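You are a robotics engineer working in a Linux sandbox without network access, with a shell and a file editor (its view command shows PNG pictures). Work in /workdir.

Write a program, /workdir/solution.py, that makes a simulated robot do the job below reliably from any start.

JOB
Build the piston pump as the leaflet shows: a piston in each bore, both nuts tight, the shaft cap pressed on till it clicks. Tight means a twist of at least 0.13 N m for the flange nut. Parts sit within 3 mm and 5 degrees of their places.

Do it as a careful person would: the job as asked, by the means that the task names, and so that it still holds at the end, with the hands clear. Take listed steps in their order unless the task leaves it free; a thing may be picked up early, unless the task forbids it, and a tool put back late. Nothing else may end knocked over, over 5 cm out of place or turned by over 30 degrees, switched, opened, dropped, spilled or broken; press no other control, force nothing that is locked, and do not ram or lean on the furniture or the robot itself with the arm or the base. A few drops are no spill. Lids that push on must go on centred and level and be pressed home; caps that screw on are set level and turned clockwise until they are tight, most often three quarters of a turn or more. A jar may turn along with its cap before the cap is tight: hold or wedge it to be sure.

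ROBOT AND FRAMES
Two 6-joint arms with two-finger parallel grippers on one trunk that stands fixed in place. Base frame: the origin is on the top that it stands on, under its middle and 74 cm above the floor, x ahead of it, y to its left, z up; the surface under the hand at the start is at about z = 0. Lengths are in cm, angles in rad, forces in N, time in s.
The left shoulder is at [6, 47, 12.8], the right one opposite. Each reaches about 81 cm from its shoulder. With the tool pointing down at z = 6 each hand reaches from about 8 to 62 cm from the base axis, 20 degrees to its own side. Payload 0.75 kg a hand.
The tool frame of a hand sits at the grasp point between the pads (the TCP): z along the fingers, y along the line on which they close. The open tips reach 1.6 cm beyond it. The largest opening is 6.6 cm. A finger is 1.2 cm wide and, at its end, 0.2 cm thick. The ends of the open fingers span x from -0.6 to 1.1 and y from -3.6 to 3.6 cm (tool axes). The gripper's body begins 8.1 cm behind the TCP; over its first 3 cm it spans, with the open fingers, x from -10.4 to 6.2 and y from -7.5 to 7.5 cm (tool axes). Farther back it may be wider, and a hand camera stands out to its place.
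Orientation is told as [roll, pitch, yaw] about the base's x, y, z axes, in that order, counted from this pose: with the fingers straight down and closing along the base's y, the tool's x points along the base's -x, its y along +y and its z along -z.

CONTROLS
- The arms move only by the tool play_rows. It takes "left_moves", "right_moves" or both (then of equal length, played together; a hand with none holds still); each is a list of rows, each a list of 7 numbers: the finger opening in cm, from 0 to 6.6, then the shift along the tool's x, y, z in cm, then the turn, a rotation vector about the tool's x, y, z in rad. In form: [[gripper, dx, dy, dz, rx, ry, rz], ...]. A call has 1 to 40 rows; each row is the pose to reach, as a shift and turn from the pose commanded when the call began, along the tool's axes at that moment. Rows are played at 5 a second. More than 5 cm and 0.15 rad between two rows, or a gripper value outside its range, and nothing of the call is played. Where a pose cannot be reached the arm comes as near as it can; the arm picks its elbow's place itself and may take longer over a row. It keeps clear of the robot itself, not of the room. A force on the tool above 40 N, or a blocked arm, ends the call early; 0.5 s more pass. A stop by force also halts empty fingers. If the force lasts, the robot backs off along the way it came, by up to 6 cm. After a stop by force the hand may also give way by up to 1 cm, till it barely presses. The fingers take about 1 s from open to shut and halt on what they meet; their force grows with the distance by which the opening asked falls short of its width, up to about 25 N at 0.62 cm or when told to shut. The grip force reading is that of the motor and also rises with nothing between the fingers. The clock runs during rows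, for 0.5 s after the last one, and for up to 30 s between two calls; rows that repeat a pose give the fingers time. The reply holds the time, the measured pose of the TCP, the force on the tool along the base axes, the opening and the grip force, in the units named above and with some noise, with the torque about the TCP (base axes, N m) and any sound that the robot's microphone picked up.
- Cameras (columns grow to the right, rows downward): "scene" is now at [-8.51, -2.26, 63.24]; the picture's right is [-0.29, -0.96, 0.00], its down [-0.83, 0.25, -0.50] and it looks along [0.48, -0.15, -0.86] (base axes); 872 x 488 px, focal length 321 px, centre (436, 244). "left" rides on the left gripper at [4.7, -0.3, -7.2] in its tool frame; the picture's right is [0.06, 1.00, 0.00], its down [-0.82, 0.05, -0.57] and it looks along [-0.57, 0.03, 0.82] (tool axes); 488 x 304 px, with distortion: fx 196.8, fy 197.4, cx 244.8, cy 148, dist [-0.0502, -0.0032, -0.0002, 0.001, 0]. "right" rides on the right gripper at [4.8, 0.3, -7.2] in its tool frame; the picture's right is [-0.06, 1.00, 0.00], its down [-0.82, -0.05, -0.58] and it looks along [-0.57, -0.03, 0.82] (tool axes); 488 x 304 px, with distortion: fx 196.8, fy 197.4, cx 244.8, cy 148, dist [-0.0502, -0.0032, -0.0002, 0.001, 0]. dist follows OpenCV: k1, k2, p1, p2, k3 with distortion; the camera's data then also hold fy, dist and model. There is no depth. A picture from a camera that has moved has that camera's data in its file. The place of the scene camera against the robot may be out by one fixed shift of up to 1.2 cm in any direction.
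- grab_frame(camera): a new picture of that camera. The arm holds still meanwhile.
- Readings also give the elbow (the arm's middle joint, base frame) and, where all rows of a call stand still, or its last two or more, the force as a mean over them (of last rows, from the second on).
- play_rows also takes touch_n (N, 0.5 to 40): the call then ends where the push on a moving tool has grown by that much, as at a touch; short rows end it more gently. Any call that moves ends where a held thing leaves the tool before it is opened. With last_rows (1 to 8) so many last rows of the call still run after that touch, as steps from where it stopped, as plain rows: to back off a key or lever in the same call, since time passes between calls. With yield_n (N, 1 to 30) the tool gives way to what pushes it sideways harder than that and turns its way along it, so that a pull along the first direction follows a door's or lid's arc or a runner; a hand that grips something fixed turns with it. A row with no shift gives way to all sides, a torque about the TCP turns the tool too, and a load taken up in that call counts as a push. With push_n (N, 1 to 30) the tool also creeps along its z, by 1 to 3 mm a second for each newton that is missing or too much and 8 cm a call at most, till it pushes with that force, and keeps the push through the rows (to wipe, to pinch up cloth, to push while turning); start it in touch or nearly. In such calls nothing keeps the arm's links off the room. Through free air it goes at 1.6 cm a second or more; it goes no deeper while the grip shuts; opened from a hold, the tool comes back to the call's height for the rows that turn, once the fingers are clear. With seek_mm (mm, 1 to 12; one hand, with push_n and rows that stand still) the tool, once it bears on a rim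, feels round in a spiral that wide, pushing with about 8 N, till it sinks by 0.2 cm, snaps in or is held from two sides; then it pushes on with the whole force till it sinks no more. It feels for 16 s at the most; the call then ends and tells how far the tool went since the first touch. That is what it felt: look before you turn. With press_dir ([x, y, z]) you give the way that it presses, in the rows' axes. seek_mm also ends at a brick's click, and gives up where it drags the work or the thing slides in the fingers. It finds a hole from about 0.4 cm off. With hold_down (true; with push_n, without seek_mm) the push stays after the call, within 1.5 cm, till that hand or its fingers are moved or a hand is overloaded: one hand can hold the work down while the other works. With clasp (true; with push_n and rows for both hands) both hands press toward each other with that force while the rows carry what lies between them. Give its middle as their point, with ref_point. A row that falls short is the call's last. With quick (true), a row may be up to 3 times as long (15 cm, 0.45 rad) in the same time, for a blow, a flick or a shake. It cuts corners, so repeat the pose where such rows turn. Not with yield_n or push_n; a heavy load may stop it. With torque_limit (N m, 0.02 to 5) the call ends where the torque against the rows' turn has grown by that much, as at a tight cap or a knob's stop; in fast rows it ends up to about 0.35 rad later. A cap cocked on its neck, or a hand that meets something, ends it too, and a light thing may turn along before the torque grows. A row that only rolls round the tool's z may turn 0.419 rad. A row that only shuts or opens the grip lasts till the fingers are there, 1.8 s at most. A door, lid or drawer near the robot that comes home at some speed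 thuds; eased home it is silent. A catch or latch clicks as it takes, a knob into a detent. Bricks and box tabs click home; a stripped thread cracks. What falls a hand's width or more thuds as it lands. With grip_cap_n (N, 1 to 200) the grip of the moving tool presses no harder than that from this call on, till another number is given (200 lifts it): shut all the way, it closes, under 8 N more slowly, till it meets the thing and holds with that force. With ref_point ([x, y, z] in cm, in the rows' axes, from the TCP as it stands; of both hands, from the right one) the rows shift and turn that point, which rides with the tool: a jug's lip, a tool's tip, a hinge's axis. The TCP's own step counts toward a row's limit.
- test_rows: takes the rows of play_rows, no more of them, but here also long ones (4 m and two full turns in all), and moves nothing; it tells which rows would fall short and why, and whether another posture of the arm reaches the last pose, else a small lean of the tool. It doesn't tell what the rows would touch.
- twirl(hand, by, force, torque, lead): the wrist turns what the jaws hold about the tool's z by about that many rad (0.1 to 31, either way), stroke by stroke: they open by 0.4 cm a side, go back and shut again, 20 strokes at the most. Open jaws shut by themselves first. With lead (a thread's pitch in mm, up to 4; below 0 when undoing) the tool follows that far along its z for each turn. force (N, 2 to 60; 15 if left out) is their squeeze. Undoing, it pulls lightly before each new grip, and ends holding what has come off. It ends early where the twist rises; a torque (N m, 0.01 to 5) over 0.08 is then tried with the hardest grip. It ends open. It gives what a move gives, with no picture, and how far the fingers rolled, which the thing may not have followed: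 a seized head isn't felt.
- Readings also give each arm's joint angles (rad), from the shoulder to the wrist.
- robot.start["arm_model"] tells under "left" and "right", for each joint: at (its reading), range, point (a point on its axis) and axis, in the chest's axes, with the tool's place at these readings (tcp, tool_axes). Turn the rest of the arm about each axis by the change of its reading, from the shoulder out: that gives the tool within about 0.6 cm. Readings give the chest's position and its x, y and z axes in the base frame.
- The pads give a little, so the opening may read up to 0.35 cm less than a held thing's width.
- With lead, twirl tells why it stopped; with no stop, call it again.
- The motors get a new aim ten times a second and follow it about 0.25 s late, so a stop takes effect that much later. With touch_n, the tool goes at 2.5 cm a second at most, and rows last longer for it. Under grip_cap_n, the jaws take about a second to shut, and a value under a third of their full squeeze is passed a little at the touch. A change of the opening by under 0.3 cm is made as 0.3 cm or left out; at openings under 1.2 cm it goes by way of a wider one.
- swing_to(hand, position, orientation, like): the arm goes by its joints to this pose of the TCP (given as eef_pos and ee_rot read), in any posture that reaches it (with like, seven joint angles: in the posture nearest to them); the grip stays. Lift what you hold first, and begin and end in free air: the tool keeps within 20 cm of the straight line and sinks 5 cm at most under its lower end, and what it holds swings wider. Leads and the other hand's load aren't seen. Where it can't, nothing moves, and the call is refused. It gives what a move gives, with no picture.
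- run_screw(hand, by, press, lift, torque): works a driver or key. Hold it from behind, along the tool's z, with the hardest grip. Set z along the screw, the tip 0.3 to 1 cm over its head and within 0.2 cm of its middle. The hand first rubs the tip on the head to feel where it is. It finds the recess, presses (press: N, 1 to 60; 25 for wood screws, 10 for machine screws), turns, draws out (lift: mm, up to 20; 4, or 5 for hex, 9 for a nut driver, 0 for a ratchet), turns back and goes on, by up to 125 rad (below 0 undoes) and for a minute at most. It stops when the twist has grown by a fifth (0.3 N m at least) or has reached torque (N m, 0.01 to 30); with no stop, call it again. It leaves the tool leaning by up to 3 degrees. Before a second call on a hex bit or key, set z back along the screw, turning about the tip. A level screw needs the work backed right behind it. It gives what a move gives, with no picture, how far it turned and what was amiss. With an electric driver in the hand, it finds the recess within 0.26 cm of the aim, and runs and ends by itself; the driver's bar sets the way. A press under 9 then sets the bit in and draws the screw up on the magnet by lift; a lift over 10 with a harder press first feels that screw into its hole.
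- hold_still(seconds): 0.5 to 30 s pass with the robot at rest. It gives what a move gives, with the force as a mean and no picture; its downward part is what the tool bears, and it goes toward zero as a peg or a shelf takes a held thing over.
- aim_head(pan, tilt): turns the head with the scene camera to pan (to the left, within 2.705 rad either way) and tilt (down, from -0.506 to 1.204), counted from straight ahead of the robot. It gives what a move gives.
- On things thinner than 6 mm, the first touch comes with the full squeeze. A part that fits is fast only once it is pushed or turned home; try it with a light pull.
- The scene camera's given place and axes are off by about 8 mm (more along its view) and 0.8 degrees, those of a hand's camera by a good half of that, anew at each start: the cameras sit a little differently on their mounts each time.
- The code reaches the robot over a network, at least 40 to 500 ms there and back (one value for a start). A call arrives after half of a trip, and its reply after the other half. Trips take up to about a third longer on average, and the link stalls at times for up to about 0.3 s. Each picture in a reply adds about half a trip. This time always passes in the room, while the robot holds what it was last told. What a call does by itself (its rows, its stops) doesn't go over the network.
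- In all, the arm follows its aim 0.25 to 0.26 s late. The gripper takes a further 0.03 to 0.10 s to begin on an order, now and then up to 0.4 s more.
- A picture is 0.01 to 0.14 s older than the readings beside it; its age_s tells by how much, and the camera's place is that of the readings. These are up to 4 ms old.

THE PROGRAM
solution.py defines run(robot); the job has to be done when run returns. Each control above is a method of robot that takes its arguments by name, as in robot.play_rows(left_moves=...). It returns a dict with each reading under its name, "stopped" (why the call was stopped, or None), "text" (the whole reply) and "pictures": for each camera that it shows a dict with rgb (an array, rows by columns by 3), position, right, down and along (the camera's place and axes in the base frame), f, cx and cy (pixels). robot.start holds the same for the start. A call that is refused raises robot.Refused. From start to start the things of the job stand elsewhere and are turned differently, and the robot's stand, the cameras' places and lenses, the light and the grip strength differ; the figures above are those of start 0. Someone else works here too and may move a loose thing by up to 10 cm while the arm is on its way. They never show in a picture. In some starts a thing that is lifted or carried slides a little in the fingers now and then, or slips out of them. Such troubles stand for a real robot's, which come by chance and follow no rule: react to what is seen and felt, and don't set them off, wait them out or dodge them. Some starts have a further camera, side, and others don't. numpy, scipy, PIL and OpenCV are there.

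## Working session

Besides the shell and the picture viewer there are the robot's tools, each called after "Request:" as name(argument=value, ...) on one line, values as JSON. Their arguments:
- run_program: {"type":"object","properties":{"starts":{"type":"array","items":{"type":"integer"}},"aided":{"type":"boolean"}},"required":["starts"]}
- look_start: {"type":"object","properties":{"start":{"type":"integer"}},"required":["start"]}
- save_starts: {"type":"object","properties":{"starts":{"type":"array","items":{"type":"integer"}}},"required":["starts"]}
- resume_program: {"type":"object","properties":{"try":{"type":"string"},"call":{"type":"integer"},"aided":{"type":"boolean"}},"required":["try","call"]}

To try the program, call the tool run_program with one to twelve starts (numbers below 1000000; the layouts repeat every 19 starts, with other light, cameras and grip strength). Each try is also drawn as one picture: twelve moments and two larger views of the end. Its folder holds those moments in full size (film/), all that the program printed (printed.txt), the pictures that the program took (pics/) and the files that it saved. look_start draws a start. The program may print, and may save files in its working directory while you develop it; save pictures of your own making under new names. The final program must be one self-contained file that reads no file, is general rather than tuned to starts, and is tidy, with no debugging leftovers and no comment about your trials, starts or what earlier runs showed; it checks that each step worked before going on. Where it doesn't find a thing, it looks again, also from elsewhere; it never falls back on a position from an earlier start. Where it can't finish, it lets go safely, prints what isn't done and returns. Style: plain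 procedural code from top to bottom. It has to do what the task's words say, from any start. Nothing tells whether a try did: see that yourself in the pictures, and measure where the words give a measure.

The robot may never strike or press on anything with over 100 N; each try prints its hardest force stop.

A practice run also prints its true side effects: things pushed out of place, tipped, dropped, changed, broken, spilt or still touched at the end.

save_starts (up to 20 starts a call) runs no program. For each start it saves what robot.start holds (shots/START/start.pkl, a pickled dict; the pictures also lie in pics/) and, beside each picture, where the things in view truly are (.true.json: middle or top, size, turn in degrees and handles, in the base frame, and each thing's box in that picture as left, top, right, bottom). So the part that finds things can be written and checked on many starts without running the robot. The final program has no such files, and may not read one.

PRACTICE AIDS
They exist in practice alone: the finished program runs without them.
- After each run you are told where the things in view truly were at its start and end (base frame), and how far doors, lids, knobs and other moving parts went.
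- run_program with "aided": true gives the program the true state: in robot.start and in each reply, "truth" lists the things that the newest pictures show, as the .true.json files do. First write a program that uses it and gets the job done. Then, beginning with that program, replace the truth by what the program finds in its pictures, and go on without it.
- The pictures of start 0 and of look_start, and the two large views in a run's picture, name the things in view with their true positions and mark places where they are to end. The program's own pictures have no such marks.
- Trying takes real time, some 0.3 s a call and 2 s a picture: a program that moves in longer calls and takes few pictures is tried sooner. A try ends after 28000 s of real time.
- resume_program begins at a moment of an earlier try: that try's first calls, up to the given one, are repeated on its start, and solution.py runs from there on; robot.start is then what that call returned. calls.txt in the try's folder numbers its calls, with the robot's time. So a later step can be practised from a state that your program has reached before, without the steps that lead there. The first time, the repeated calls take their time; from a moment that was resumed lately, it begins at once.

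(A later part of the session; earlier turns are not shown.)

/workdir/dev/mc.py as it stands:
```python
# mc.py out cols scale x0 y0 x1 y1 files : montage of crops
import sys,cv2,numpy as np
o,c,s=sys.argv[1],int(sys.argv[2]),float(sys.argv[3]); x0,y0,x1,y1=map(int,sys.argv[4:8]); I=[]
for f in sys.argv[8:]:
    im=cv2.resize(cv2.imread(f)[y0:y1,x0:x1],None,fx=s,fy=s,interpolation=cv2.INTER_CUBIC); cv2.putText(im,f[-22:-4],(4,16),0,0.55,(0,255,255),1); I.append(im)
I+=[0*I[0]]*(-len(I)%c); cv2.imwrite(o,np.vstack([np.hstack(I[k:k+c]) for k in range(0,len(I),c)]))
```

Request:
run_program(starts=[38,41,44,45,40,42,47,48,49,50,51,52])

```text
start 38: the program ran to its end; ended at 2051 s after 1096 calls; force stops 5, the hardest at 44 N; side effects: none; picture: runs/061_start38/film.png
truly, at the start (base frame, cm): valve plate middle [43.1, 32.2, 2.7], turned -99.0 degrees; cylinder barrel middle [9.4, -13.6, 2.5], turned -91.0 degrees; retainer plate middle [41.8, 23.8, 2.6], turned -99.0 degrees; drive shaft middle [19.2, -31.8, 6.6], turned -91.0 degrees; thrust plate middle [40.5, 15.4, 2.7], turned -99.0 degrees; shaft bearing middle [19.1, -26.3, 1.8], turned -91.0 degrees; pump housing middle [31.3, -31.8, 4.9], turned -99.0 degrees; plate holder middle [41.8, 23.8, 1.4], turned -99.0 degrees; shaft holder middle [17.1, -26.2, 2.0], turned -91.0 degrees; piston holder middle [5.9, 20.4, 1.5], turned -106.0 degrees
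truly, at the end (base frame, cm): valve plate middle [23.5, 0.0, 4.3], turned -89.0 degrees; cylinder barrel middle [23.5, 0.0, 7.1], turned -90.0 degrees; retainer plate middle [23.5, 0.0, 9.8], turned -141.0 degrees; drive shaft middle [23.5, 0.0, 11.0], turned -164.0 degrees; thrust plate middle [23.5, 0.0, 10.7], turned -159.0 degrees; shaft bearing middle [23.5, 0.0, 11.6], turned -103.0 degrees; pump housing middle [23.5, 0.0, 8.9], turned -91.0 degrees; flange nut middle [23.5, -6.8, 5.9], turned -60.0 degrees; flange nut middle [23.5, 6.8, 5.9], turned -86.0 degrees; shaft holder middle [17.1, -26.2, 2.0], turned -92.0 degrees; plate holder middle [41.6, 23.8, 1.4], turned -98.0 degrees
Stopped, because the cap does not go home. Not done: cap
1010 STOPPED 1010 stopped in row 12 (right hand): the force on the tool passed its limit at 40 N (the readin
1026 STOPPED 1026 stopped in row 1 (right hand): the force on the tool passed its limit at 40 N (the reading
1044 STOPPED 1044 stopped in row 12 (right hand): the force on the tool passed its limit at 44 N (the readin
1059 STOPPED 1059 stopped in row 11 (right hand): the force on the tool passed its limit at 41 N (the readin
1076 STOPPED 1076 stopped in row 12 (right hand): the force on the tool passed its limit at 43 N (the readin
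1095 FAIL cap Stuck('the cap does not go home') [('press_in', 1996)]
1096 END OK

start 41: the program ran to its end; ended at 1552 s after 789 calls; force stops 0; side effects: none; picture: runs/061_start41/film.png
truly, at the start (base frame, cm): valve plate middle [41.5, 23.5, 2.7], turned -90.0 degrees; cylinder barrel middle [22.5, -19.0, 2.5], turned -109.0 degrees; guide collar middle [22.3, -32.8, 1.9], turned -62.0 degrees; retainer plate middle [41.6, 15.0, 2.6], turned -90.0 degrees; piston middle [15.8, 27.2, 3.6], turned -115.0 degrees; piston middle [14.2, 23.6, 3.6], turned -115.0 degrees; piston middle [12.5, 20.0, 3.6], turned -115.0 degrees; piston middle [10.8, 16.3, 3.6], turned -115.0 degrees; piston middle [18.6, 23.7, 3.6], turned -115.0 degrees; piston middle [17.0, 20.1, 3.6], turned -115.0 degrees; piston middle [15.3, 16.5, 3.6], turned -115.0 degrees; drive shaft middle [27.4, -42.5, 6.6], turned -62.0 degrees; thrust plate middle [41.6, 6.5, 2.7], turned -90.0 degrees; shaft bearing middle [24.7, -37.7, 1.8], turned -62.0 degrees; pump housing middle [41.8, -31.8, 4.9], turned -98.0 degrees; flange nut middle [18.1, -35.0, 1.9], turned -62.0 degrees
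truly, at the end (base frame, cm): valve plate middle [28.5, -5.0, 4.3], turned -91.0 degrees; cylinder barrel middle [28.5, -5.0, 7.1], turned -91.0 degrees; guide collar middle [28.5, -5.0, 9.3], turned -44.0 degrees; retainer plate middle [28.5, -5.0, 9.8], turned -91.0 degrees; piston middle [30.5, -4.5, 8.1], turned -140.0 degrees; piston middle [29.4, -3.1, 8.1], turned -111.0 degrees; piston middle [27.6, -3.1, 8.1], turned -107.0 degrees; piston middle [26.4, -4.5, 8.1], turned -105.0 degrees; piston middle [26.8, -6.3, 8.0], turned -116.0 degrees; piston middle [28.4, -7.1, 8.1], turned -108.0 degrees; piston middle [30.1, -6.3, 8.1], turned -133.0 degrees; drive shaft middle [28.5, -5.0, 11.0], turned -14.0 degrees; thrust plate middle [28.5, -5.0, 10.7], turned -101.0 degrees; shaft bearing middle [28.5, -5.0, 11.6], turned -32.0 degrees; pump housing middle [28.5, -5.1, 8.9], turned -90.0 degrees; flange nut middle [28.5, -11.8, 5.9], turned -9.0 degrees
32 FOUND shaft rack None [ 23.71 -38.66   0.     0.     0.    -1.09]
529 MISHAP nut 1 ['carry', 'take', 'check_place'] [ 18.83 -34.73   1.22]
537 FOUND nut 1 None [ 21.74 -35.83   1.16   0.01   0.     0.97]
786 TEXT heard: snap
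789 END OK

start 44: the program ran to its end; ended at 1415 s after 698 calls; force stops 0; side effects: none; picture: runs/061_start44/film.png
truly, at the start (base frame, cm): valve plate middle [29.0, -44.7, 2.7], turned 96.0 degrees; cylinder barrel middle [61.4, 1.3, 2.5], turned 121.0 degrees; guide collar middle [64.0, 13.9, 1.9], turned 104.0 degrees; retainer plate middle [28.1, -36.2, 2.6], turned 96.0 degrees; piston middle [50.8, -43.9, 3.6], turned 57.0 degrees; piston middle [53.0, -40.6, 3.6], turned 57.0 degrees; piston middle [55.1, -37.2, 3.6], turned 57.0 degrees; piston middle [57.3, -33.8, 3.6], turned 57.0 degrees; piston middle [48.5, -40.1, 3.6], turned 57.0 degrees; piston middle [50.7, -36.7, 3.6], turned 57.0 degrees; piston middle [52.8, -33.4, 3.6], turned 57.0 degrees; drive shaft middle [61.4, 24.6, 6.6], turned 104.0 degrees; thrust plate middle [27.2, -27.8, 2.7], turned 96.0 degrees; shaft bearing middle [62.9, 19.3, 1.8], turned 104.0 degrees; pump housing middle [40.6, 12.7, 4.9], turned 72.0 degrees; flange nut middle [68.7, 15.1, 1.9], turned 104.0 degrees
truly, at the end (base frame, cm): valve plate middle [46.5, -10.0, 4.3], turned 83.0 degrees; cylinder barrel middle [46.5, -10.0, 7.1], turned 42.0 degrees; guide collar middle [46.5, -10.0, 9.3], turned 14.0 degrees; retainer plate middle [46.5, -10.0, 9.8], turned 94.0 degrees; drive shaft middle [46.5, -10.0, 11.0], turned 44.0 degrees; thrust plate middle [46.6, -10.0, 10.7], turned 100.0 degrees; shaft bearing middle [46.6, -10.0, 11.6], turned 52.0 degrees; pump housing middle [46.5, -10.0, 8.9], turned 90.0 degrees; flange nut middle [46.5, -3.2, 6.8], turned 38.0 degrees; flange nut middle [67.4, 20.0, 1.9], turned 104.0 degrees; shaft cap middle [66.4, 24.9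, 2.2], turned 104.0 degrees; plate holder middle [28.1, -36.3, 1.4], turned 96.0 degrees; piston holder middle [52.4, -37.8, 1.5], turned 57.0 degrees
Stopped, because the nut 1 is out of reach. Not done: nuts, cap
697 FAIL nuts Stuck('the nut 1 is out of reach') [('fit_nuts', 2101), ('fit_nut', 2083), ('tighten', 2062), ('easiest', 1110)]
698 END OK

start 45: the program ran to its end; ended at 1568 s after 891 calls; force stops 0; side effects: none; picture: runs/061_start45/film.png
truly, at the start (base frame, cm): valve plate middle [37.0, 20.9, 2.7], turned -61.0 degrees; cylinder barrel middle [25.8, -19.5, 2.5], turned -121.0 degrees; guide collar middle [15.0, -21.7, 1.9], turned -119.0 degrees; retainer plate middle [41.2, 13.5, 2.6], turned -61.0 degrees; piston middle [7.3, 24.3, 3.6], turned -91.0 degrees; piston middle [7.3, 20.3, 3.6], turned -91.0 degrees; piston middle [7.2, 16.3, 3.6], turned -91.0 degrees; piston middle [7.2, 12.3, 3.6], turned -91.0 degrees; piston middle [11.3, 22.2, 3.6], turned -91.0 degrees; piston middle [11.2, 18.2, 3.6], turned -91.0 degrees; piston middle [11.2, 14.2, 3.6], turned -91.0 degrees; drive shaft middle [9.7, -31.3, 6.6], turned -119.0 degrees; thrust plate middle [45.4, 6.1, 2.7], turned -61.0 degrees; shaft bearing middle [12.2, -26.4, 1.8], turned -119.0 degrees; pump housing middle [40.2, -23.3, 4.9], turned -84.0 degrees; flange nut middle [10.8, -19.4, 1.9], turned -119.0 degrees
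truly, at the end (base frame, cm): valve plate middle [28.5, -5.0, 4.3], turned -90.0 degrees; cylinder barrel middle [28.5, -5.0, 7.1], turned -89.0 degrees; guide collar middle [28.4, -4.9, 9.3], turned -124.0 degrees; retainer plate middle [28.5, -4.9, 9.8], turned -88.0 degrees; piston middle [29.3, -3.0, 8.1], turned -71.0 degrees; piston middle [27.5, -3.1, 8.1], turned -28.0 degrees; piston middle [26.4, -4.5, 8.1], turned -98.0 degrees; piston middle [26.9, -6.3, 8.1], turned -113.0 degrees; piston middle [28.5, -7.1, 8.1], turned -105.0 degrees; piston middle [30.1, -6.2, 8.1], turned -80.0 degrees; piston middle [30.5, -4.4, 8.1], turned -89.0 degrees; drive shaft middle [28.5, -4.9, 11.0], turned -135.0 degrees; thrust plate middle [28.5, -4.9, 10.7], turned -60.0 degrees; shaft bearing middle [28.5, -4.9, 11.6], turned -137.0 degrees; pump housing middle [28.4, -4.9, 8.9], turned -90.0 degrees; flange nut middle [28.5, -11.8, 5.9], turned -131.0 degrees
888 TEXT heard: snap
891 END OK

start 40: the program ran to its end; ended at 1549 s after 856 calls; force stops 0; side effects: none; picture: runs/061_start40/film.png
truly, at the start (base frame, cm): valve plate middle [40.4, 26.6, 2.7], turned -100.0 degrees; cylinder barrel middle [13.5, -6.5, 2.5], turned -120.0 degrees; guide collar middle [19.6, -23.1, 1.9], turned -95.0 degrees; retainer plate middle [38.8, 18.2, 2.6], turned -100.0 degrees; piston middle [8.3, 28.7, 3.6], turned -60.0 degrees; piston middle [10.3, 25.3, 3.6], turned -60.0 degrees; piston middle [12.3, 21.8, 3.6], turned -60.0 degrees; piston middle [14.3, 18.4, 3.6], turned -60.0 degrees; piston middle [12.8, 29.0, 3.6], turned -60.0 degrees; piston middle [14.8, 25.6, 3.6], turned -60.0 degrees; piston middle [16.8, 22.1,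 3.6], turned -60.0 degrees; drive shaft middle [18.5, -34.0, 6.6], turned -95.0 degrees; thrust plate middle [37.3, 9.9, 2.7], turned -100.0 degrees; shaft bearing middle [18.9, -28.5, 1.8], turned -95.0 degrees; pump housing middle [37.6, -24.1, 4.9], turned -86.0 degrees; flange nut middle [14.8, -22.6, 1.9], turned -95.0 degrees
truly, at the end (base frame, cm): drive shaft middle [23.5, 0.0, 11.0], turned -77.0 degrees; pump housing middle [23.6, 0.1, 8.9], turned -90.0 degrees; flange nut middle [23.5, -6.8, 5.9], turned -70.0 degrees; flange nut middle [23.5, 6.8, 5.9], turned -103.0 degrees; shaft cap middle [23.6, 0.0, 15.8], turned -89.0 degrees; shaft holder middle [16.9, -28.3, 2.0], turned -96.0 degrees
32 FOUND piston rack None [13.19 24.68  0.   -0.    0.   -1.04]
289 MISHAP piston 5 ['carry', 'put', 'insert'] [21.93 -0.95 11.05]
305 FOUND piston 5 None [35.5  -0.02  0.7  -1.65  0.81  1.7 ]
314 MISHAP piston 5 [] [35.42 -0.2   4.37]
330 FOUND piston 5 None [ 30.95 -12.45   0.7    1.67   0.71  -1.66]
853 TEXT heard: snap
856 END OK

start 42: the program ran to its end; ended at 1926 s after 914 calls; force stops 0; side effects: none; picture: runs/061_start42/film.png
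truly, at the start (base frame, cm): valve plate middle [1.6, -30.3, 2.7], turned 77.0 degrees; cylinder barrel middle [33.0, 10.9, 2.5], turned 97.0 degrees; guide collar middle [20.2, 18.1, 1.9], turned 87.0 degrees; retainer plate middle [3.6, -22.0, 2.6], turned 77.0 degrees; piston middle [23.6, -33.5, 3.6], turned 100.0 degrees; piston middle [22.9, -29.6, 3.6], turned 100.0 degrees; piston middle [22.2, -25.7, 3.6], turned 100.0 degrees; piston middle [21.5, -21.7, 3.6], turned 100.0 degrees; piston middle [19.3, -32.3, 3.6], turned 100.0 degrees; piston middle [18.6, -28.3, 3.6], turned 100.0 degrees; piston middle [17.9, -24.4, 3.6], turned 100.0 degrees; drive shaft middle [20.7, 29.1, 6.6], turned 87.0 degrees; thrust plate middle [5.6, -13.8, 2.7], turned 77.0 degrees; shaft bearing middle [20.6, 23.6, 1.8], turned 87.0 degrees; pump housing middle [1.4, 25.9, 4.9], turned 104.0 degrees; flange nut middle [25.0, 17.9, 1.9], turned 87.0 degrees
truly, at the end (base frame, cm): valve plate middle [16.5, 0.0, 4.3], turned 99.0 degrees; guide collar middle [16.5, 0.1, 9.3], turned 67.0 degrees; retainer plate middle [16.5, 0.0, 9.8], turned 21.0 degrees; piston middle [14.4, 0.2, 8.1], turned 107.0 degrees; drive shaft middle [16.5, 0.0, 11.0], turned 49.0 degrees; thrust plate middle [16.5, 0.1, 10.7], turned 77.0 degrees; shaft bearing middle [16.5, 0.1, 11.6], turned 59.0 degrees; pump housing middle [16.4, 0.0, 8.9], turned 90.0 degrees; flange nut middle [16.5, 6.8, 5.9], turned 44.0 degrees; flange nut middle [16.5, -6.8, 5.9], turned 23.0 degrees; shaft cap middle [16.5, 0.1, 15.8], turned 51.0 degrees; piston holder middle [20.6, -28.0, 1.5], turned 100.0 degrees; shaft holder middle [22.6, 23.5, 2.0], turned 87.0 degrees
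32 FOUND barrel None [33.22 10.59 -0.    0.   -0.    0.78]
543 MISHAP bearing ['lower', 'follow', 'send'] [16.65 -0.16 14.7 ]
547 FOUND bearing barrel [16.53 -0.27 15.64 -0.03  0.03  0.61]
586 MISHAP bearing ['line_up', 'dive', 'send'] [16.7   0.21 16.86]
590 FOUND bearing barrel [16.4  -0.12 15.76  0.01 -0.    0.74]
911 TEXT heard: snap
914 END OK

start 47: the program ran to its end; ended at 1564 s after 883 calls; force stops 0; side effects: none; picture: runs/061_start47/film.png
truly, at the start (base frame, cm): valve plate middle [44.4, 19.5, 2.7], turned -88.0 degrees; cylinder barrel middle [12.1, -10.7, 2.5], turned -94.0 degrees; guide collar middle [10.2, -21.4, 1.9], turned -57.0 degrees; retainer plate middle [44.7, 11.0, 2.6], turned -88.0 degrees; piston middle [19.8, 20.0, 3.6], turned -64.0 degrees; piston middle [21.6, 16.4, 3.6], turned -64.0 degrees; piston middle [23.3, 12.9, 3.6], turned -64.0 degrees; piston middle [25.1, 9.3, 3.6], turned -64.0 degrees; piston middle [24.3, 20.0, 3.6], turned -64.0 degrees; piston middle [26.0, 16.4, 3.6], turned -64.0 degrees; piston middle [27.8, 12.8, 3.6], turned -64.0 degrees; drive shaft middle [16.1, -30.7, 6.6], turned -57.0 degrees; thrust plate middle [45.0, 2.5, 2.7], turned -88.0 degrees; shaft bearing middle [13.0, -26.2, 1.8], turned -57.0 degrees; pump housing middle [47.0, -25.9, 4.9], turned -83.0 degrees; flange nut middle [6.1, -24.0, 1.9], turned -57.0 degrees
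truly, at the end (base frame, cm): drive shaft middle [28.5, -5.0, 11.0], turned -44.0 degrees; pump housing middle [28.6, -5.0, 8.9], turned -90.0 degrees; flange nut middle [28.5, -11.8, 5.9], turned -68.0 degrees; flange nut middle [28.5, 1.8, 5.9], turned -37.0 degrees; shaft cap middle [28.6, -5.0, 15.8], turned -54.0 degrees
51 FOUND valve plate None [44.31 17.79  2.45  0.4   0.26 -1.54]
715 MISHAP shaft rack ['carry', 'take', 'check_place'] [ 10.38 -26.91   0.01]
719 FOUND nut 2 shaft rack [  7.82 -27.88   1.19   0.     0.    -1.04]
721 MISHAP nut 2 ['carry', 'take', 'check_place'] [  7.82 -27.85   1.19]
729 FOUND nut 2 None [ 10.55 -29.15   1.15   0.03   0.     0.  ]
880 TEXT heard: snap
883 END OK

start 48: the program ran to its end; ended at 1679 s after 892 calls; force stops 0; side effects: none; picture: runs/061_start48/film.png
truly, at the start (base frame, cm): valve plate middle [46.4, 33.8, 2.7], turned -95.0 degrees; cylinder barrel middle [20.3, -10.8, 2.5], turned -121.0 degrees; guide collar middle [22.3, -22.0, 1.9], turned -109.0 degrees; retainer plate middle [45.7, 25.4, 2.6], turned -95.0 degrees; piston middle [18.3, 25.4, 3.6], turned -113.0 degrees; piston middle [16.7, 21.7, 3.6], turned -113.0 degrees; piston middle [21.2, 22.0, 3.6], turned -113.0 degrees; piston middle [19.6, 18.3, 3.6], turned -113.0 degrees; piston middle [18.1, 14.6, 3.6], turned -113.0 degrees; drive shaft middle [18.7, -32.4, 6.6], turned -109.0 degrees; thrust plate middle [44.9, 16.9, 2.7], turned -95.0 degrees; shaft bearing middle [20.4, -27.1, 1.8], turned -109.0 degrees; pump housing middle [44.5, -24.1, 4.9], turned -100.0 degrees; flange nut middle [17.8, -20.4, 1.9], turned -109.0 degrees; flange nut middle [16.2, -25.1, 1.9], turned -109.0 degrees;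 shaft cap middle [14.3, -29.8, 2.2], turned -109.0 degrees
truly, at the end (base frame, cm): pump housing middle [28.6, 5.1, 8.9], turned -90.0 degrees; flange nut middle [28.5, -1.8, 5.9], turned -71.0 degrees; flange nut middle [28.5, 11.8, 5.9], turned -45.0 degrees; shaft cap middle [28.5, 5.0, 15.8], turned -103.0 degrees; shaft holder middle [18.4, -26.5, 2.0], turned -110.0 degrees; plate holder middle [45.6, 25.4, 1.4], turned -95.0 degrees
32 FOUND plate rack None [45.14 25.04  0.01 -0.    0.   -1.66]
35 FOUND shaft rack None [ 17.96 -27.     0.    -0.     0.    -1.9 ]
889 TEXT heard: snap
892 END OK

start 49: the program ran to its end; ended at 2652 s after 1172 calls; force stops 3, the hardest at 40 N; side effects: none; picture: runs/061_start49/film.png
truly, at the start (base frame, cm): valve plate middle [47.9, 23.3, 2.7], turned -100.0 degrees; cylinder barrel middle [13.6, -22.4, 2.5], turned -87.0 degrees; guide collar middle [28.6, -26.1, 1.9], turned -100.0 degrees; retainer plate middle [46.4, 15.0, 2.6], turned -100.0 degrees; piston middle [22.8, 23.3, 3.6], turned -53.0 degrees; piston middle [25.2, 20.1, 3.6], turned -53.0 degrees; piston middle [27.6, 16.9, 3.6], turned -53.0 degrees; piston middle [30.0, 13.7, 3.6], turned -53.0 degrees; piston middle [27.2, 24.1, 3.6], turned -53.0 degrees; piston middle [29.6, 20.9, 3.6], turned -53.0 degrees; piston middle [32.0, 17.7, 3.6], turned -53.0 degrees; drive shaft middle [26.7, -36.9, 6.6], turned -100.0 degrees; thrust plate middle [44.9, 6.6, 2.7], turned -100.0 degrees; shaft bearing middle [27.4, -31.5, 1.8], turned -100.0 degrees; pump housing middle [41.1, -31.3, 4.9], turned -62.0 degrees; flange nut middle [23.9, -25.3, 1.9], turned -100.0 degrees
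truly, at the end (base frame, cm): drive shaft middle [28.5, -5.0, 11.0], turned -62.0 degrees; pump housing middle [28.6, -5.1, 8.9], turned -90.0 degrees; flange nut middle [28.5, -11.8, 5.9], turned -70.0 degrees; flange nut middle [28.5, 1.8, 6.0], turned 21.0 degrees; shaft cap middle [21.9, -35.1, 2.2], turned -100.0 degrees; shaft holder middle [25.4, -31.2, 2.0], turned -100.0 degrees; piston holder middle [28.0, 19.8, 1.5], turned -53.0 degrees
Stopped, because nut 2 does not get tight. Not done: nuts, cap
904 STOPPED 904 stopped in row 5 (left hand): the force on the tool passed its limit at 40 N (the readings
1040 STOPPED 1040 stopped in row 5 (left hand): the force on the tool passed its limit at 40 N (the readings
1071 MISHAP nut 2 ['fit_nut', 'tighten', 'check_nut'] [28.16  1.1   5.61]
1075 FOUND nut 2 base [28.06  1.22  5.93 -0.01 -0.01 -1.23]
1162 STOPPED 1162 stopped in row 2 (left hand): the force on the tool passed its limit at 40 N (the readings
1170 FAIL nuts Stuck('nut 2 does not get tight') [('fit_nuts', 2102), ('fit_nut', 2087)]
1172 END OK

start 50: the program ran to its end; ended at 1744 s after 1008 calls; force stops 0; side effects: none; picture: runs/061_start50/film.png
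truly, at the start (base frame, cm): valve plate middle [46.2, 25.2, 2.7], turned -83.0 degrees; cylinder barrel middle [18.4, -13.2, 2.5], turned -128.0 degrees; guide collar middle [26.1, -30.6, 1.9], turned -128.0 degrees; retainer plate middle [47.2, 16.7, 2.6], turned -83.0 degrees; piston middle [14.4, 24.9, 3.6], turned -75.0 degrees; piston middle [15.4, 21.1, 3.6], turned -75.0 degrees; piston middle [16.5, 17.2, 3.6], turned -75.0 degrees; piston middle [17.6, 13.4, 3.6], turned -75.0 degrees; piston middle [18.8, 24.1, 3.6], turned -75.0 degrees; piston middle [19.8, 20.2, 3.6], turned -75.0 degrees; piston middle [20.9, 16.4, 3.6], turned -75.0 degrees; drive shaft middle [19.4, -39.2, 6.6], turned -128.0 degrees; thrust plate middle [48.2, 8.3, 2.7], turned -83.0 degrees; shaft bearing middle [22.6, -34.8, 1.8], turned -128.0 degrees; pump housing middle [38.9, -30.3, 4.9], turned -83.0 degrees; flange nut middle [22.4, -27.6, 1.9], turned -128.0 degrees
truly, at the end (base frame, cm): drive shaft middle [28.5, -5.0, 11.0], turned -105.0 degrees; pump housing middle [28.5, -4.9, 8.9], turned -90.0 degrees; flange nut middle [28.5, -11.8, 5.9], turned -69.0 degrees; flange nut middle [28.5, 1.8, 5.9], turned -96.0 degrees; shaft cap middle [28.5, -4.9, 15.8], turned -121.0 degrees; shaft holder middle [21.0, -33.5, 2.0], turned -128.0 degrees
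446 FOUND piston 3 None [25.57  6.28  0.54 -0.35  1.52  0.49]
658 TEXT right hand out of reach, approached as far as the arm can: row 1 (row 1: the arm can't take that pos
699 STOPPED 699 stopped in row 1 (right hand): the held thing left the tool; the commanded pose is now the
699 MISHAP housing ['travel', 'follow', 'send'] [ 39.04 -30.47   1.19]
708 FOUND housing None [ 38.49 -30.51   0.06  -0.01   0.     1.64]
1005 TEXT heard: snap
1008 END OK

start 51: the program ran to its end; ended at 1464 s after 817 calls; force stops 0; side effects: none; picture: runs/061_start51/film.png
truly, at the start (base frame, cm): valve plate middle [42.3, 18.6, 2.7], turned -77.0 degrees; cylinder barrel middle [15.8, -10.1, 2.5], turned -100.0 degrees; guide collar middle [15.9, -22.4, 1.9], turned -86.0 degrees; retainer plate middle [44.2, 10.3, 2.6], turned -77.0 degrees; piston middle [26.8, 22.2, 3.6], turned -104.0 degrees; piston middle [25.9, 18.3, 3.6], turned -104.0 degrees; piston middle [24.9, 14.4, 3.6], turned -104.0 degrees; piston middle [24.0, 10.5, 3.6], turned -104.0 degrees; piston middle [30.2, 19.3, 3.6], turned -104.0 degrees; piston middle [29.3, 15.4, 3.6], turned -104.0 degrees; piston middle [28.4, 11.5, 3.6], turned -104.0 degrees; drive shaft middle [16.6, -33.4, 6.6], turned -86.0 degrees; thrust plate middle [46.0, 2.0, 2.7], turned -77.0 degrees; shaft bearing middle [16.0, -27.9, 1.8], turned -86.0 degrees; pump housing middle [39.6, -19.1, 4.9], turned -78.0 degrees; flange nut middle [11.1, -22.7, 1.9], turned -86.0 degrees
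truly, at the end (base frame, cm): drive shaft middle [28.5, -5.0, 11.0], turned -71.0 degrees; pump housing middle [28.5, -5.0, 8.9], turned -90.0 degrees; flange nut middle [28.5, -11.8, 5.9], turned -69.0 degrees; flange nut middle [28.5, 1.8, 5.9], turned -95.0 degrees; shaft cap middle [28.5, -5.0, 15.8], turned -112.0 degrees; shaft holder middle [14.0, -28.1, 2.0], turned -87.0 degrees
769 TEXT right hand out of reach, approached as far as the arm can: row 6 (row 6: the arm would meet the robo
771 TEXT right hand out of reach, approached as far as the arm can: row 8 (row 8: the arm would meet the robo
772 TEXT right hand out of reach, approached as far as the arm can: row 8 (row 8: the arm would meet the robo
777 MISHAP cap ['slide', 'follow', 'send'] [ 11.79 -33.34   7.38]
784 FOUND cap shaft rack [ 11.06 -33.34   1.16   0.     0.    -1.53]
814 TEXT heard: snap
817 END OK

start 52: the program ran to its end; ended at 1236 s after 715 calls; force stops 0; side effects: none; picture: runs/061_start52/film.png
truly, at the start (base frame, cm): valve plate middle [39.0, 23.7, 2.7], turned -66.0 degrees; cylinder barrel middle [21.6, -19.7, 2.5], turned -105.0 degrees; guide collar middle [19.9, -35.0, 1.9], turned -56.0 degrees; retainer plate middle [42.4, 16.0, 2.6], turned -66.0 degrees; piston middle [14.4, 24.0, 3.6], turned -123.0 degrees; piston middle [12.2, 20.7, 3.6], turned -123.0 degrees; piston middle [10.0, 17.3, 3.6], turned -123.0 degrees; piston middle [7.8, 14.0, 3.6], turned -123.0 degrees; piston middle [16.6, 20.2, 3.6], turned -123.0 degrees; piston middle [14.4, 16.8, 3.6], turned -123.0 degrees; piston middle [12.3, 13.5, 3.6], turned -123.0 degrees; drive shaft middle [26.1, -44.1, 6.6], turned -56.0 degrees; thrust plate middle [45.9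, 8.2, 2.7], turned -66.0 degrees; shaft bearing middle [22.8, -39.6, 1.8], turned -56.0 degrees; pump housing middle [37.4, -26.1, 4.9], turned -81.0 degrees; flange nut middle [16.0, -37.6, 1.9], turned -56.0 degrees
truly, at the end (base frame, cm): valve plate middle [28.5, -5.0, 4.3], turned -92.0 degrees; cylinder barrel middle [28.5, -5.0, 7.1], turned -91.0 degrees; guide collar middle [28.5, -5.0, 9.3], turned -39.0 degrees; retainer plate middle [28.5, -5.0, 9.8], turned -92.0 degrees; piston middle [29.5, -3.1, 8.1], turned -120.0 degrees; piston middle [27.7, -3.1, 8.1], turned -127.0 degrees; piston middle [26.5, -4.5, 8.1], turned -97.0 degrees; drive shaft middle [28.5, -5.0, 11.0], turned -14.0 degrees; thrust plate middle [28.6, -5.0, 10.7], turned -93.0 degrees; shaft bearing middle [28.6, -5.0, 11.6], turned -34.0 degrees; pump housing middle [28.5, -5.0, 8.9], turned -90.0 degrees; flange nut middle [15.9, -37.6, 1.9], turned -56.0 degrees; flange nut middle [18.7, -41.8, 1.9], turned -56.0 degrees; shaft cap middle [21.3, -46.0, 2.2], turned -56.0 degrees; shaft holder middle [21.1, -40.8, 2.0], turned -56.0 degrees
Stopped, because the nut 1 does not stay in place. Not done: nuts, cap
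700 TEXT right hand out of reach, approached as far as the arm can: row 10 (row 10: the arm would meet the ro
702 TEXT right hand out of reach, approached as far as the arm can: row 6 (row 6: the arm would meet the robo
709 MISHAP nut 1 ['install', 'carry', 'take'] [ 17.58 -37.64   1.17]
711 FAIL nuts Stuck('the nut 1 does not stay in place') [('fit_nuts', 2101), ('fit_nut', 2081), ('install', 1925)]
712 TEXT right hand out of reach, approached as far as the arm can: row 11 (row 11: joint 5 at its end (1 is 
713 TEXT right hand out of reach, approached as far as the arm can: row 1 (row 1: joint 5 at its end (1 is at
715 END OK
```

```bash
cd /workdir/dev; a=$(grep -m1 -n "STEP.*cap" ../runs/061_start38/trace.txt | cut -d: -f1); tail -n +$a ../runs/061_start38/trace.txt | grep -v "^ *S \|fit [^c]\|dive" | sed 's/  */ /g' | cut -c1-130 | head -70; grep -n "MISHAP\|FOUND\|STOPPED.*force" ../runs/061_start38/trace.txt | cut -c1-120
```

```text
STEP 15 cap
TAKE cap right tilt 0.15 [ 13.83 -30.91 1.2 ]
 travel 974 left [32. 47. 36.] miss [ 0.03 -0.15 0.01] t 1829.6
 travel 975 right [ 13.93 -30.71 14.17] miss [-0.02 0.08 -0.08] t 1833.1
 look 976 right
 fit cap 0.88/1.00 [-0. -0.01 -0.01 -0. -0. -0. ]
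 fit cap 0.90/1.00 [-0. -0.02 -0.01 -0. -0. -0. ]
 look 978 right
 fit cap 0.81/1.00 [ 0. -0.01 -0.02 -0.01 -0.01 -0. ]
 fit cap 0.82/1.00 [ 0. -0.01 -0.02 -0.01 -0.01 -0. ]
 grip 980 0 -> width 2.08 force 28.2
 slide 981 [ 13.96 -30.89 7.2 ]
 look 982 right
 fit cap 0.75/0.86 [-0.01 0. -0.09 -0.02 -0.02 -0. ]
 fit cap 0.76/0.86 [-0.01 0. -0.09 -0.02 -0.02 -0. ]
 fit cap 0.78/0.86 [-0.02 0.02 -0.1 -0.01 -0.03 0.01]
 hold True [-0.49 0.01 -2.21 -0.25 0.08 -2.69]
PUT cap barrel [ 0. 0. 10.25 -0. -0. -1.94]
 travel 983 right [22.86 -0.15 21.68] miss [0.04 0.29 0.04] t 1846.7
 look 984 right
 fit cap 0.76/0.88 [-0. 0. -0.02 -0. -0. -0. ]
 fit cap 0.77/0.88 [-0.01 0.01 -0.04 -0. -0. 0. ]
 fit cap 0.78/0.88 [-0.03 0.01 -0.05 -0.01 -0. -0. ]
 hold True [-0.49 0.01 -2.23 -0.25 0.08 -2.69]
 look 986 right
 fit cap 0.65/0.88 [ 0.01 -0.01 0.01 -0. -0. -0. ]
 fit cap 0.68/0.88 [ 0.01 -0.01 -0.01 -0. -0. -0. ]
 fit cap 0.68/0.88 [ 0.02 0.01 0.01 0.01 -0.01 0.02]
 hold True [-0.5 0.01 -2.22 -0.26 0.08 -2.69]
 lower 993 [22.91 -0.08 17.41] lag [ 0.1 -0.5 -0.5] [0.7, 2.9, 4.1]
 pushed 993 left 0.02 [ 0.1 -0.5 0.2]
 look 994 right
 fit cap 0.62/0.88 [ 0.03 -0.01 0.01 0. -0.01 0. ]
 fit cap 0.64/0.88 [ 0.04 -0.01 0.02 0. -0.01 -0. ]
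 fit cap 0.68/0.88 [ 0.03 0. 0.02 0.01 -0.01 0.02]
 hold True [-0.53 0.01 -2.21 -0.27 0.08 -2.69]
 grip 995 3.2 -> width 3.17 force 0.0
 slide 996 [22.83 -0.22 20.66]
 rests cap [-0. -0. 0.25 -0. 0. -0. ]
PRESS ['cap']
 travel 997 right [23.12 0.28 22.23] miss [-0.04 0.11 0.09] t 1870.8
 look 998 right
 fit cap 0.70/1.00 [-0.04 -0.05 -0.09 -0.04 0.03 0.02]
 fit cap 0.69/1.00 [-0. 0. -0.88 -0.03 0.02 0.12]
 fit cap 0.60/1.00 [-0.09 -0.11 -1.29 -0.06 0.05 0.16]
 onseat cap True [-0.04 -0.04 -0.05 -0.03 0.03 0.02]
 look 1000 right
 lower 1003 [23.02 0.36 18.67] lag [0.2 1.3 2.3] [3.5, 9.6, 6.1]
 lower 1004 [23.06 0.39 18.6 ] lag [0.9 1.8 7.4] [0.2, 3.2, 9.7]
 lower 1005 [23.07 0.4 18.58] lag [ 1.3 1.7 12.8] [-2.0, 1.5, 19.6]
 lower 1006 [23.07 0.4 18.58] lag [ 1.5 1.8 18.3] [-1.1, 1.7, 23.6]
 lower 1007 [23.06 0.41 18.56] lag [ 1.6 1.9 23.5] [-3.9, -3.7, 24.7]
 lower 1008 [23.06 0.42 18.56] lag [ 1.9 1.9 28.9] [-2.8, -1.2, 32.9]
 lower 1009 [23.04 0.44 18.56] lag [ 2.1 2.2 34.1] [-5.5, -9.0, 32.8]
!! STOPPED 1010 stopped in row 12 (right hand): the force on the tool passed its limit at 40 N (the readin
 lower 1010 [23.01 0.41 18.64] lag [ 2. 2.4 40.2] [-1.6, -3.7, 5.5]
 pushed 1010 left 0.62 [2. 1.6 6.2]
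 slide 1011 [22.98 0.39 22.64]
 look 1012 right
 fit cap 0.75/1.00 [-0.06 -0.05 -0.13 -0.04 0.02 -0.01]
 onseat cap True [-0.04 -0.05 -0.05 -0.04 0.02 -0.01]
 pressed 0.020039297333573125
PRESS ['cap']
 travel 1014 right [23.1 0.29 21.92] miss [-0.04 0.17 -0.03] t 1901.0
 look 1015 right
 fit cap 0.74/1.00 [-0.04 -0.05 -0.09 -0.04 0.02 0.01]
 fit cap 0.74/1.00 [-0.02 -0.02 -0.8 -0.04 0.02 -0.01]
 fit cap 0.63/0.94 [-0.07 -0.1 -1.28 -0.06 0.03 0.04]
 onseat cap True [-0.03 -0.04 -0.03 -0.04 0.02 0.01]
 look 1017 right
616:!! MISHAP piston 6 ['press_in', 'press', 'check_seats'] 
638:!! FOUND piston 6 barrel [22.93 -1.87  7.38 -0.01 -0.    0.21]
658:!! MISHAP piston 6 ['press_in', 'press', 'check_seats'] 
680:!! FOUND piston 6 barrel [23.03 -2.02  7.63 -0.02 -0.02  0.22]
1225:!! MISHAP shaft ['carry', 'put', 'insert'] [23.12  0.44 11.55]
1278:!! FOUND shaft None [31.13  0.75  0.78 -0.11  1.55  0.11]
1301:!! MISHAP shaft [] [31.23  0.4   4.23]
1353:!! FOUND shaft None [ 33.59 -11.07   1.09   0.86   1.45  -0.82]
1366:!! MISHAP shaft ['carry', 'take', 'check_place'] [ 33.61 -11.06   1.09]
1412:!! FOUND shaft None [ 33.54 -11.11   1.08   0.86   1.45  -0.82]
1425:!! MISHAP shaft ['carry', 'take', 'check_place'] [ 33.53 -11.09   1.04]
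1472:!! FOUND shaft None [ 33.51 -11.15   1.05   0.86   1.44  -0.82]
1485:!! MISHAP shaft ['carry', 'take', 'check_place'] [ 33.53 -11.13   1.05]
1534:!! FOUND shaft None [ 33.49 -11.1    0.96   0.8    1.48  -0.89]
2424:!! STOPPED 1010 stopped in row 12 (right hand): the force on the tool passed its limit at 40 N (the readin
2465:!! STOPPED 1026 stopped in row 1 (right hand): the force on the tool passed its limit at 40 N (the reading
2508:!! STOPPED 1044 stopped in row 12 (right hand): the force on the tool passed its limit at 44 N (the readin
2548:!! STOPPED 1059 stopped in row 11 (right hand): the force on the tool passed its limit at 41 N (the readin
2590:!! STOPPED 1076 stopped in row 12 (right hand): the force on the tool passed its limit at 43 N (the readin
```

View /workdir/runs/061_start38/film.png

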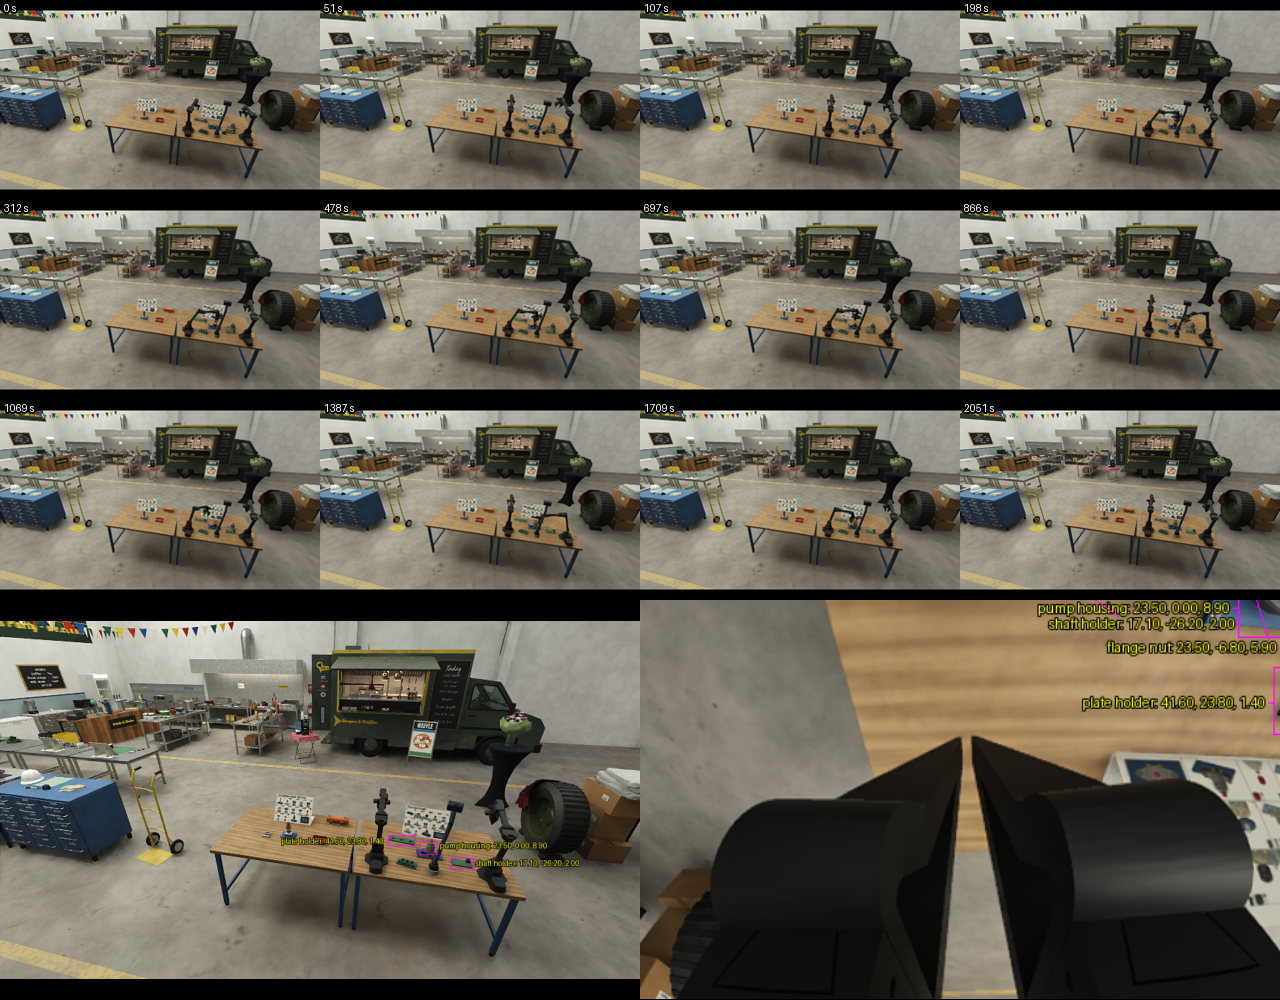

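```bash
cd /workdir/dev; grep -n "heard" ../runs/061_start*/trace.txt | cut -c1-100; grep "pushed 10[0-9][0-9]" ../runs/061_start38/trace.txt; for r in 41 45 40 42 47 48 50 51; do tail -n +$(grep -m1 -n "STEP.*cap" ../runs/061_start$r/trace.txt | cut -d: -f1) ../runs/061_start$r/trace.txt | grep -B3 "heard" | grep lower | tail -2 | sed 's/  */ /g' | tr '\n' ' '; tail -n +$(grep -m1 -n "STEP.*cap" ../runs/061_start$r/trace.txt | cut -d: -f1) ../runs/061_start$r/trace.txt | grep "pushed\|onseat" | sed 's/  */ /g' | tr '\n' ' '; echo; done; python3 mc.py /tmp/a.jpg 3 1.3 340 150 740 560 ../runs/061_start38/o994.jpg ../runs/061_start38/o998.jpg ../runs/061_start38/o1012.jpg
```

```text
../runs/061_start38/trace.txt:1228:!! TEXT heard: thud
../runs/061_start40/trace.txt:2034:!! TEXT heard: snap
../runs/061_start41/trace.txt:1813:!! TEXT heard: snap
../runs/061_start42/trace.txt:2156:!! TEXT heard: snap
../runs/061_start45/trace.txt:1978:!! TEXT heard: snap
../runs/061_start47/trace.txt:133:!! TEXT heard: thud
../runs/061_start47/trace.txt:2037:!! TEXT heard: snap
../runs/061_start48/trace.txt:1976:!! TEXT heard: snap
../runs/061_start50/trace.txt:2251:!! TEXT heard: snap
../runs/061_start51/trace.txt:1848:!! TEXT heard: snap
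  pushed 1010 left 0.62 [2.  1.6 6.2]
  pushed 1026 left 0.68 [ 2.8 -0.   6.8]
  pushed 1044 left 0.68 [1.3 0.5 6.8]
  pushed 1059 left 0.69 [1.4 0.2 6.9]
  pushed 1076 left 0.71 [ 2.4 -0.7  7.1]
  pushed 1093 left 0.65 [ 3.3 -0.1  6.5]
 lower 784 [29.41 -4.31 18.59] lag [-0.2 -0.5 8.3] [3.0, 3.5, 18.0]  lower 785 [29.43 -4.34 18.58] lag [-0.1 -0.8 14.4] [1.8, 2.2, 21.9]  pushed 774 left -0.30 [ 2.3 1.2 -3. ]  onseat cap True [-0. 0.03 -0. -0. 0. 0.09]  pushed 786 left 0.63 [ 0. -0.7 6.3]  onseat cap True [-0.02 -0.01 -0.03 -0.01 0.01 -0.02] 
 lower 886 [28.51 -4.53 18.63] lag [0.5 1. 8.2] [2.5, 7.2, 12.8]  lower 887 [28.53 -4.55 18.62] lag [ 0.7 0.7 14.4] [1.3, 2.3, 21.4]  pushed 875 left -0.15 [-0.4 -1.1 -1.5]  onseat cap True [-0.02 0.08 -0.01 -0.01 0.02 0.12]  pushed 888 left 0.60 [ 0.5 -0.2 6. ]  onseat cap True [-0.02 -0.02 -0. 0.01 -0. 0.06] 
 lower 851 [24.21 0.74 18.74] lag [ 0.7 -0.3 1.4] [2.7, 4.5, 8.6]  lower 852 [24.17 0.64 18.72] lag [ 0.4 -0.4 8.5] [3.9, 8.7, 7.0]  pushed 841 left -0.08 [-0. -0.4 -0.8]  onseat cap True [ 0.02 -0.06 -0.03 0. 0.01 0.03]  pushed 853 left 0.67 [ 1.4 -0.4 6.7]  onseat cap True [-0.02 -0.03 -0.03 -0.01 0.01 0.02] 
 lower 909 [16.35 -0.42 18.54] lag [-0.1 -0.2 0.9] [-0.8, 2.3, 5.2]  lower 910 [16.4 -0.36 18.57] lag [-0.4 0.3 7.5] [2.3, -8.3, 6.2]  pushed 900 left -0.15 [-0.6 -0.5 -1.5]  onseat cap True [ 0.1 0.12 -0.01 0.03 -0.03 0.1 ]  pushed 911 left 0.59 [0.4 0. 5.9]  onseat cap True [ 0.07 0.09 -0.01 0.05 -0.03 0.15] 
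 lower 878 [28.36 -4.59 18.65] lag [ 0.9 -0.1 2.4] [3.6, 9.2, 4.7]  lower 879 [28.36 -4.64 18.64] lag [ 1.3 -0.3 8.8] [4.2, 8.9, 9.1]  pushed 869 left -0.21 [ 0. 0.3 -2.1]  onseat cap True [-0.05 -0.09 -0. -0.04 0.03 0.04]  pushed 880 left 0.66 [ 2.5 -0.5 6.6]  onseat cap True [-0.04 -0.07 -0.03 -0.04 0.03 0.1 ] 
 lower 887 [27.98 4.1 18.67] lag [ 0.2 -1.2 2.2] [4.8, -7.3, 5.3]  lower 888 [28.08 4.12 18.63] lag [ 0.8 -1. 8.7] [-0.4, -2.2, 16.4]  pushed 877 left 0.02 [0.1 0.2 0.2]  onseat cap True [-0.06 0.02 0. 0.01 0.01 -0.08]  pushed 889 left 0.64 [ 0.5 -0. 6.4]  onseat cap True [ 0. 0.01 -0.03 0.01 0. 0.05] 
 lower 1003 [29.02 -4.73 18.66] lag [ 0.2 -0.7 2.6] [3.5, 7.7, 10.6]  lower 1004 [29.03 -4.66 18.63] lag [ 1.2 -0.9 9. ] [2.9, 4.1, 19.5]  pushed 994 left -0.05 [ 0.1 0.3 -0.5]  onseat cap True [-0.05 -0.07 -0.02 -0.01 0.01 0.07]  pushed 1005 left 0.65 [ 1.8 -0.5 6.5]  onseat cap True [-0.08 -0.1 -0.03 -0.04 0.03 -0.16] 
 lower 813 [28.96 -5.21 18.63] lag [ 0.6 -0.7 3.2] [5.5, 8.9, 6.6]  pushed 804 left 0.01 [-0. -0.1 0.1]  onseat cap True [-0.02 0.02 -0. -0.01 0.02 0.01]  pushed 814 left 0.65 [ 1. -0.4 6.5]  onseat cap True [-0.04 -0.02 -0.02 -0.02 0.02 0.08] 
```

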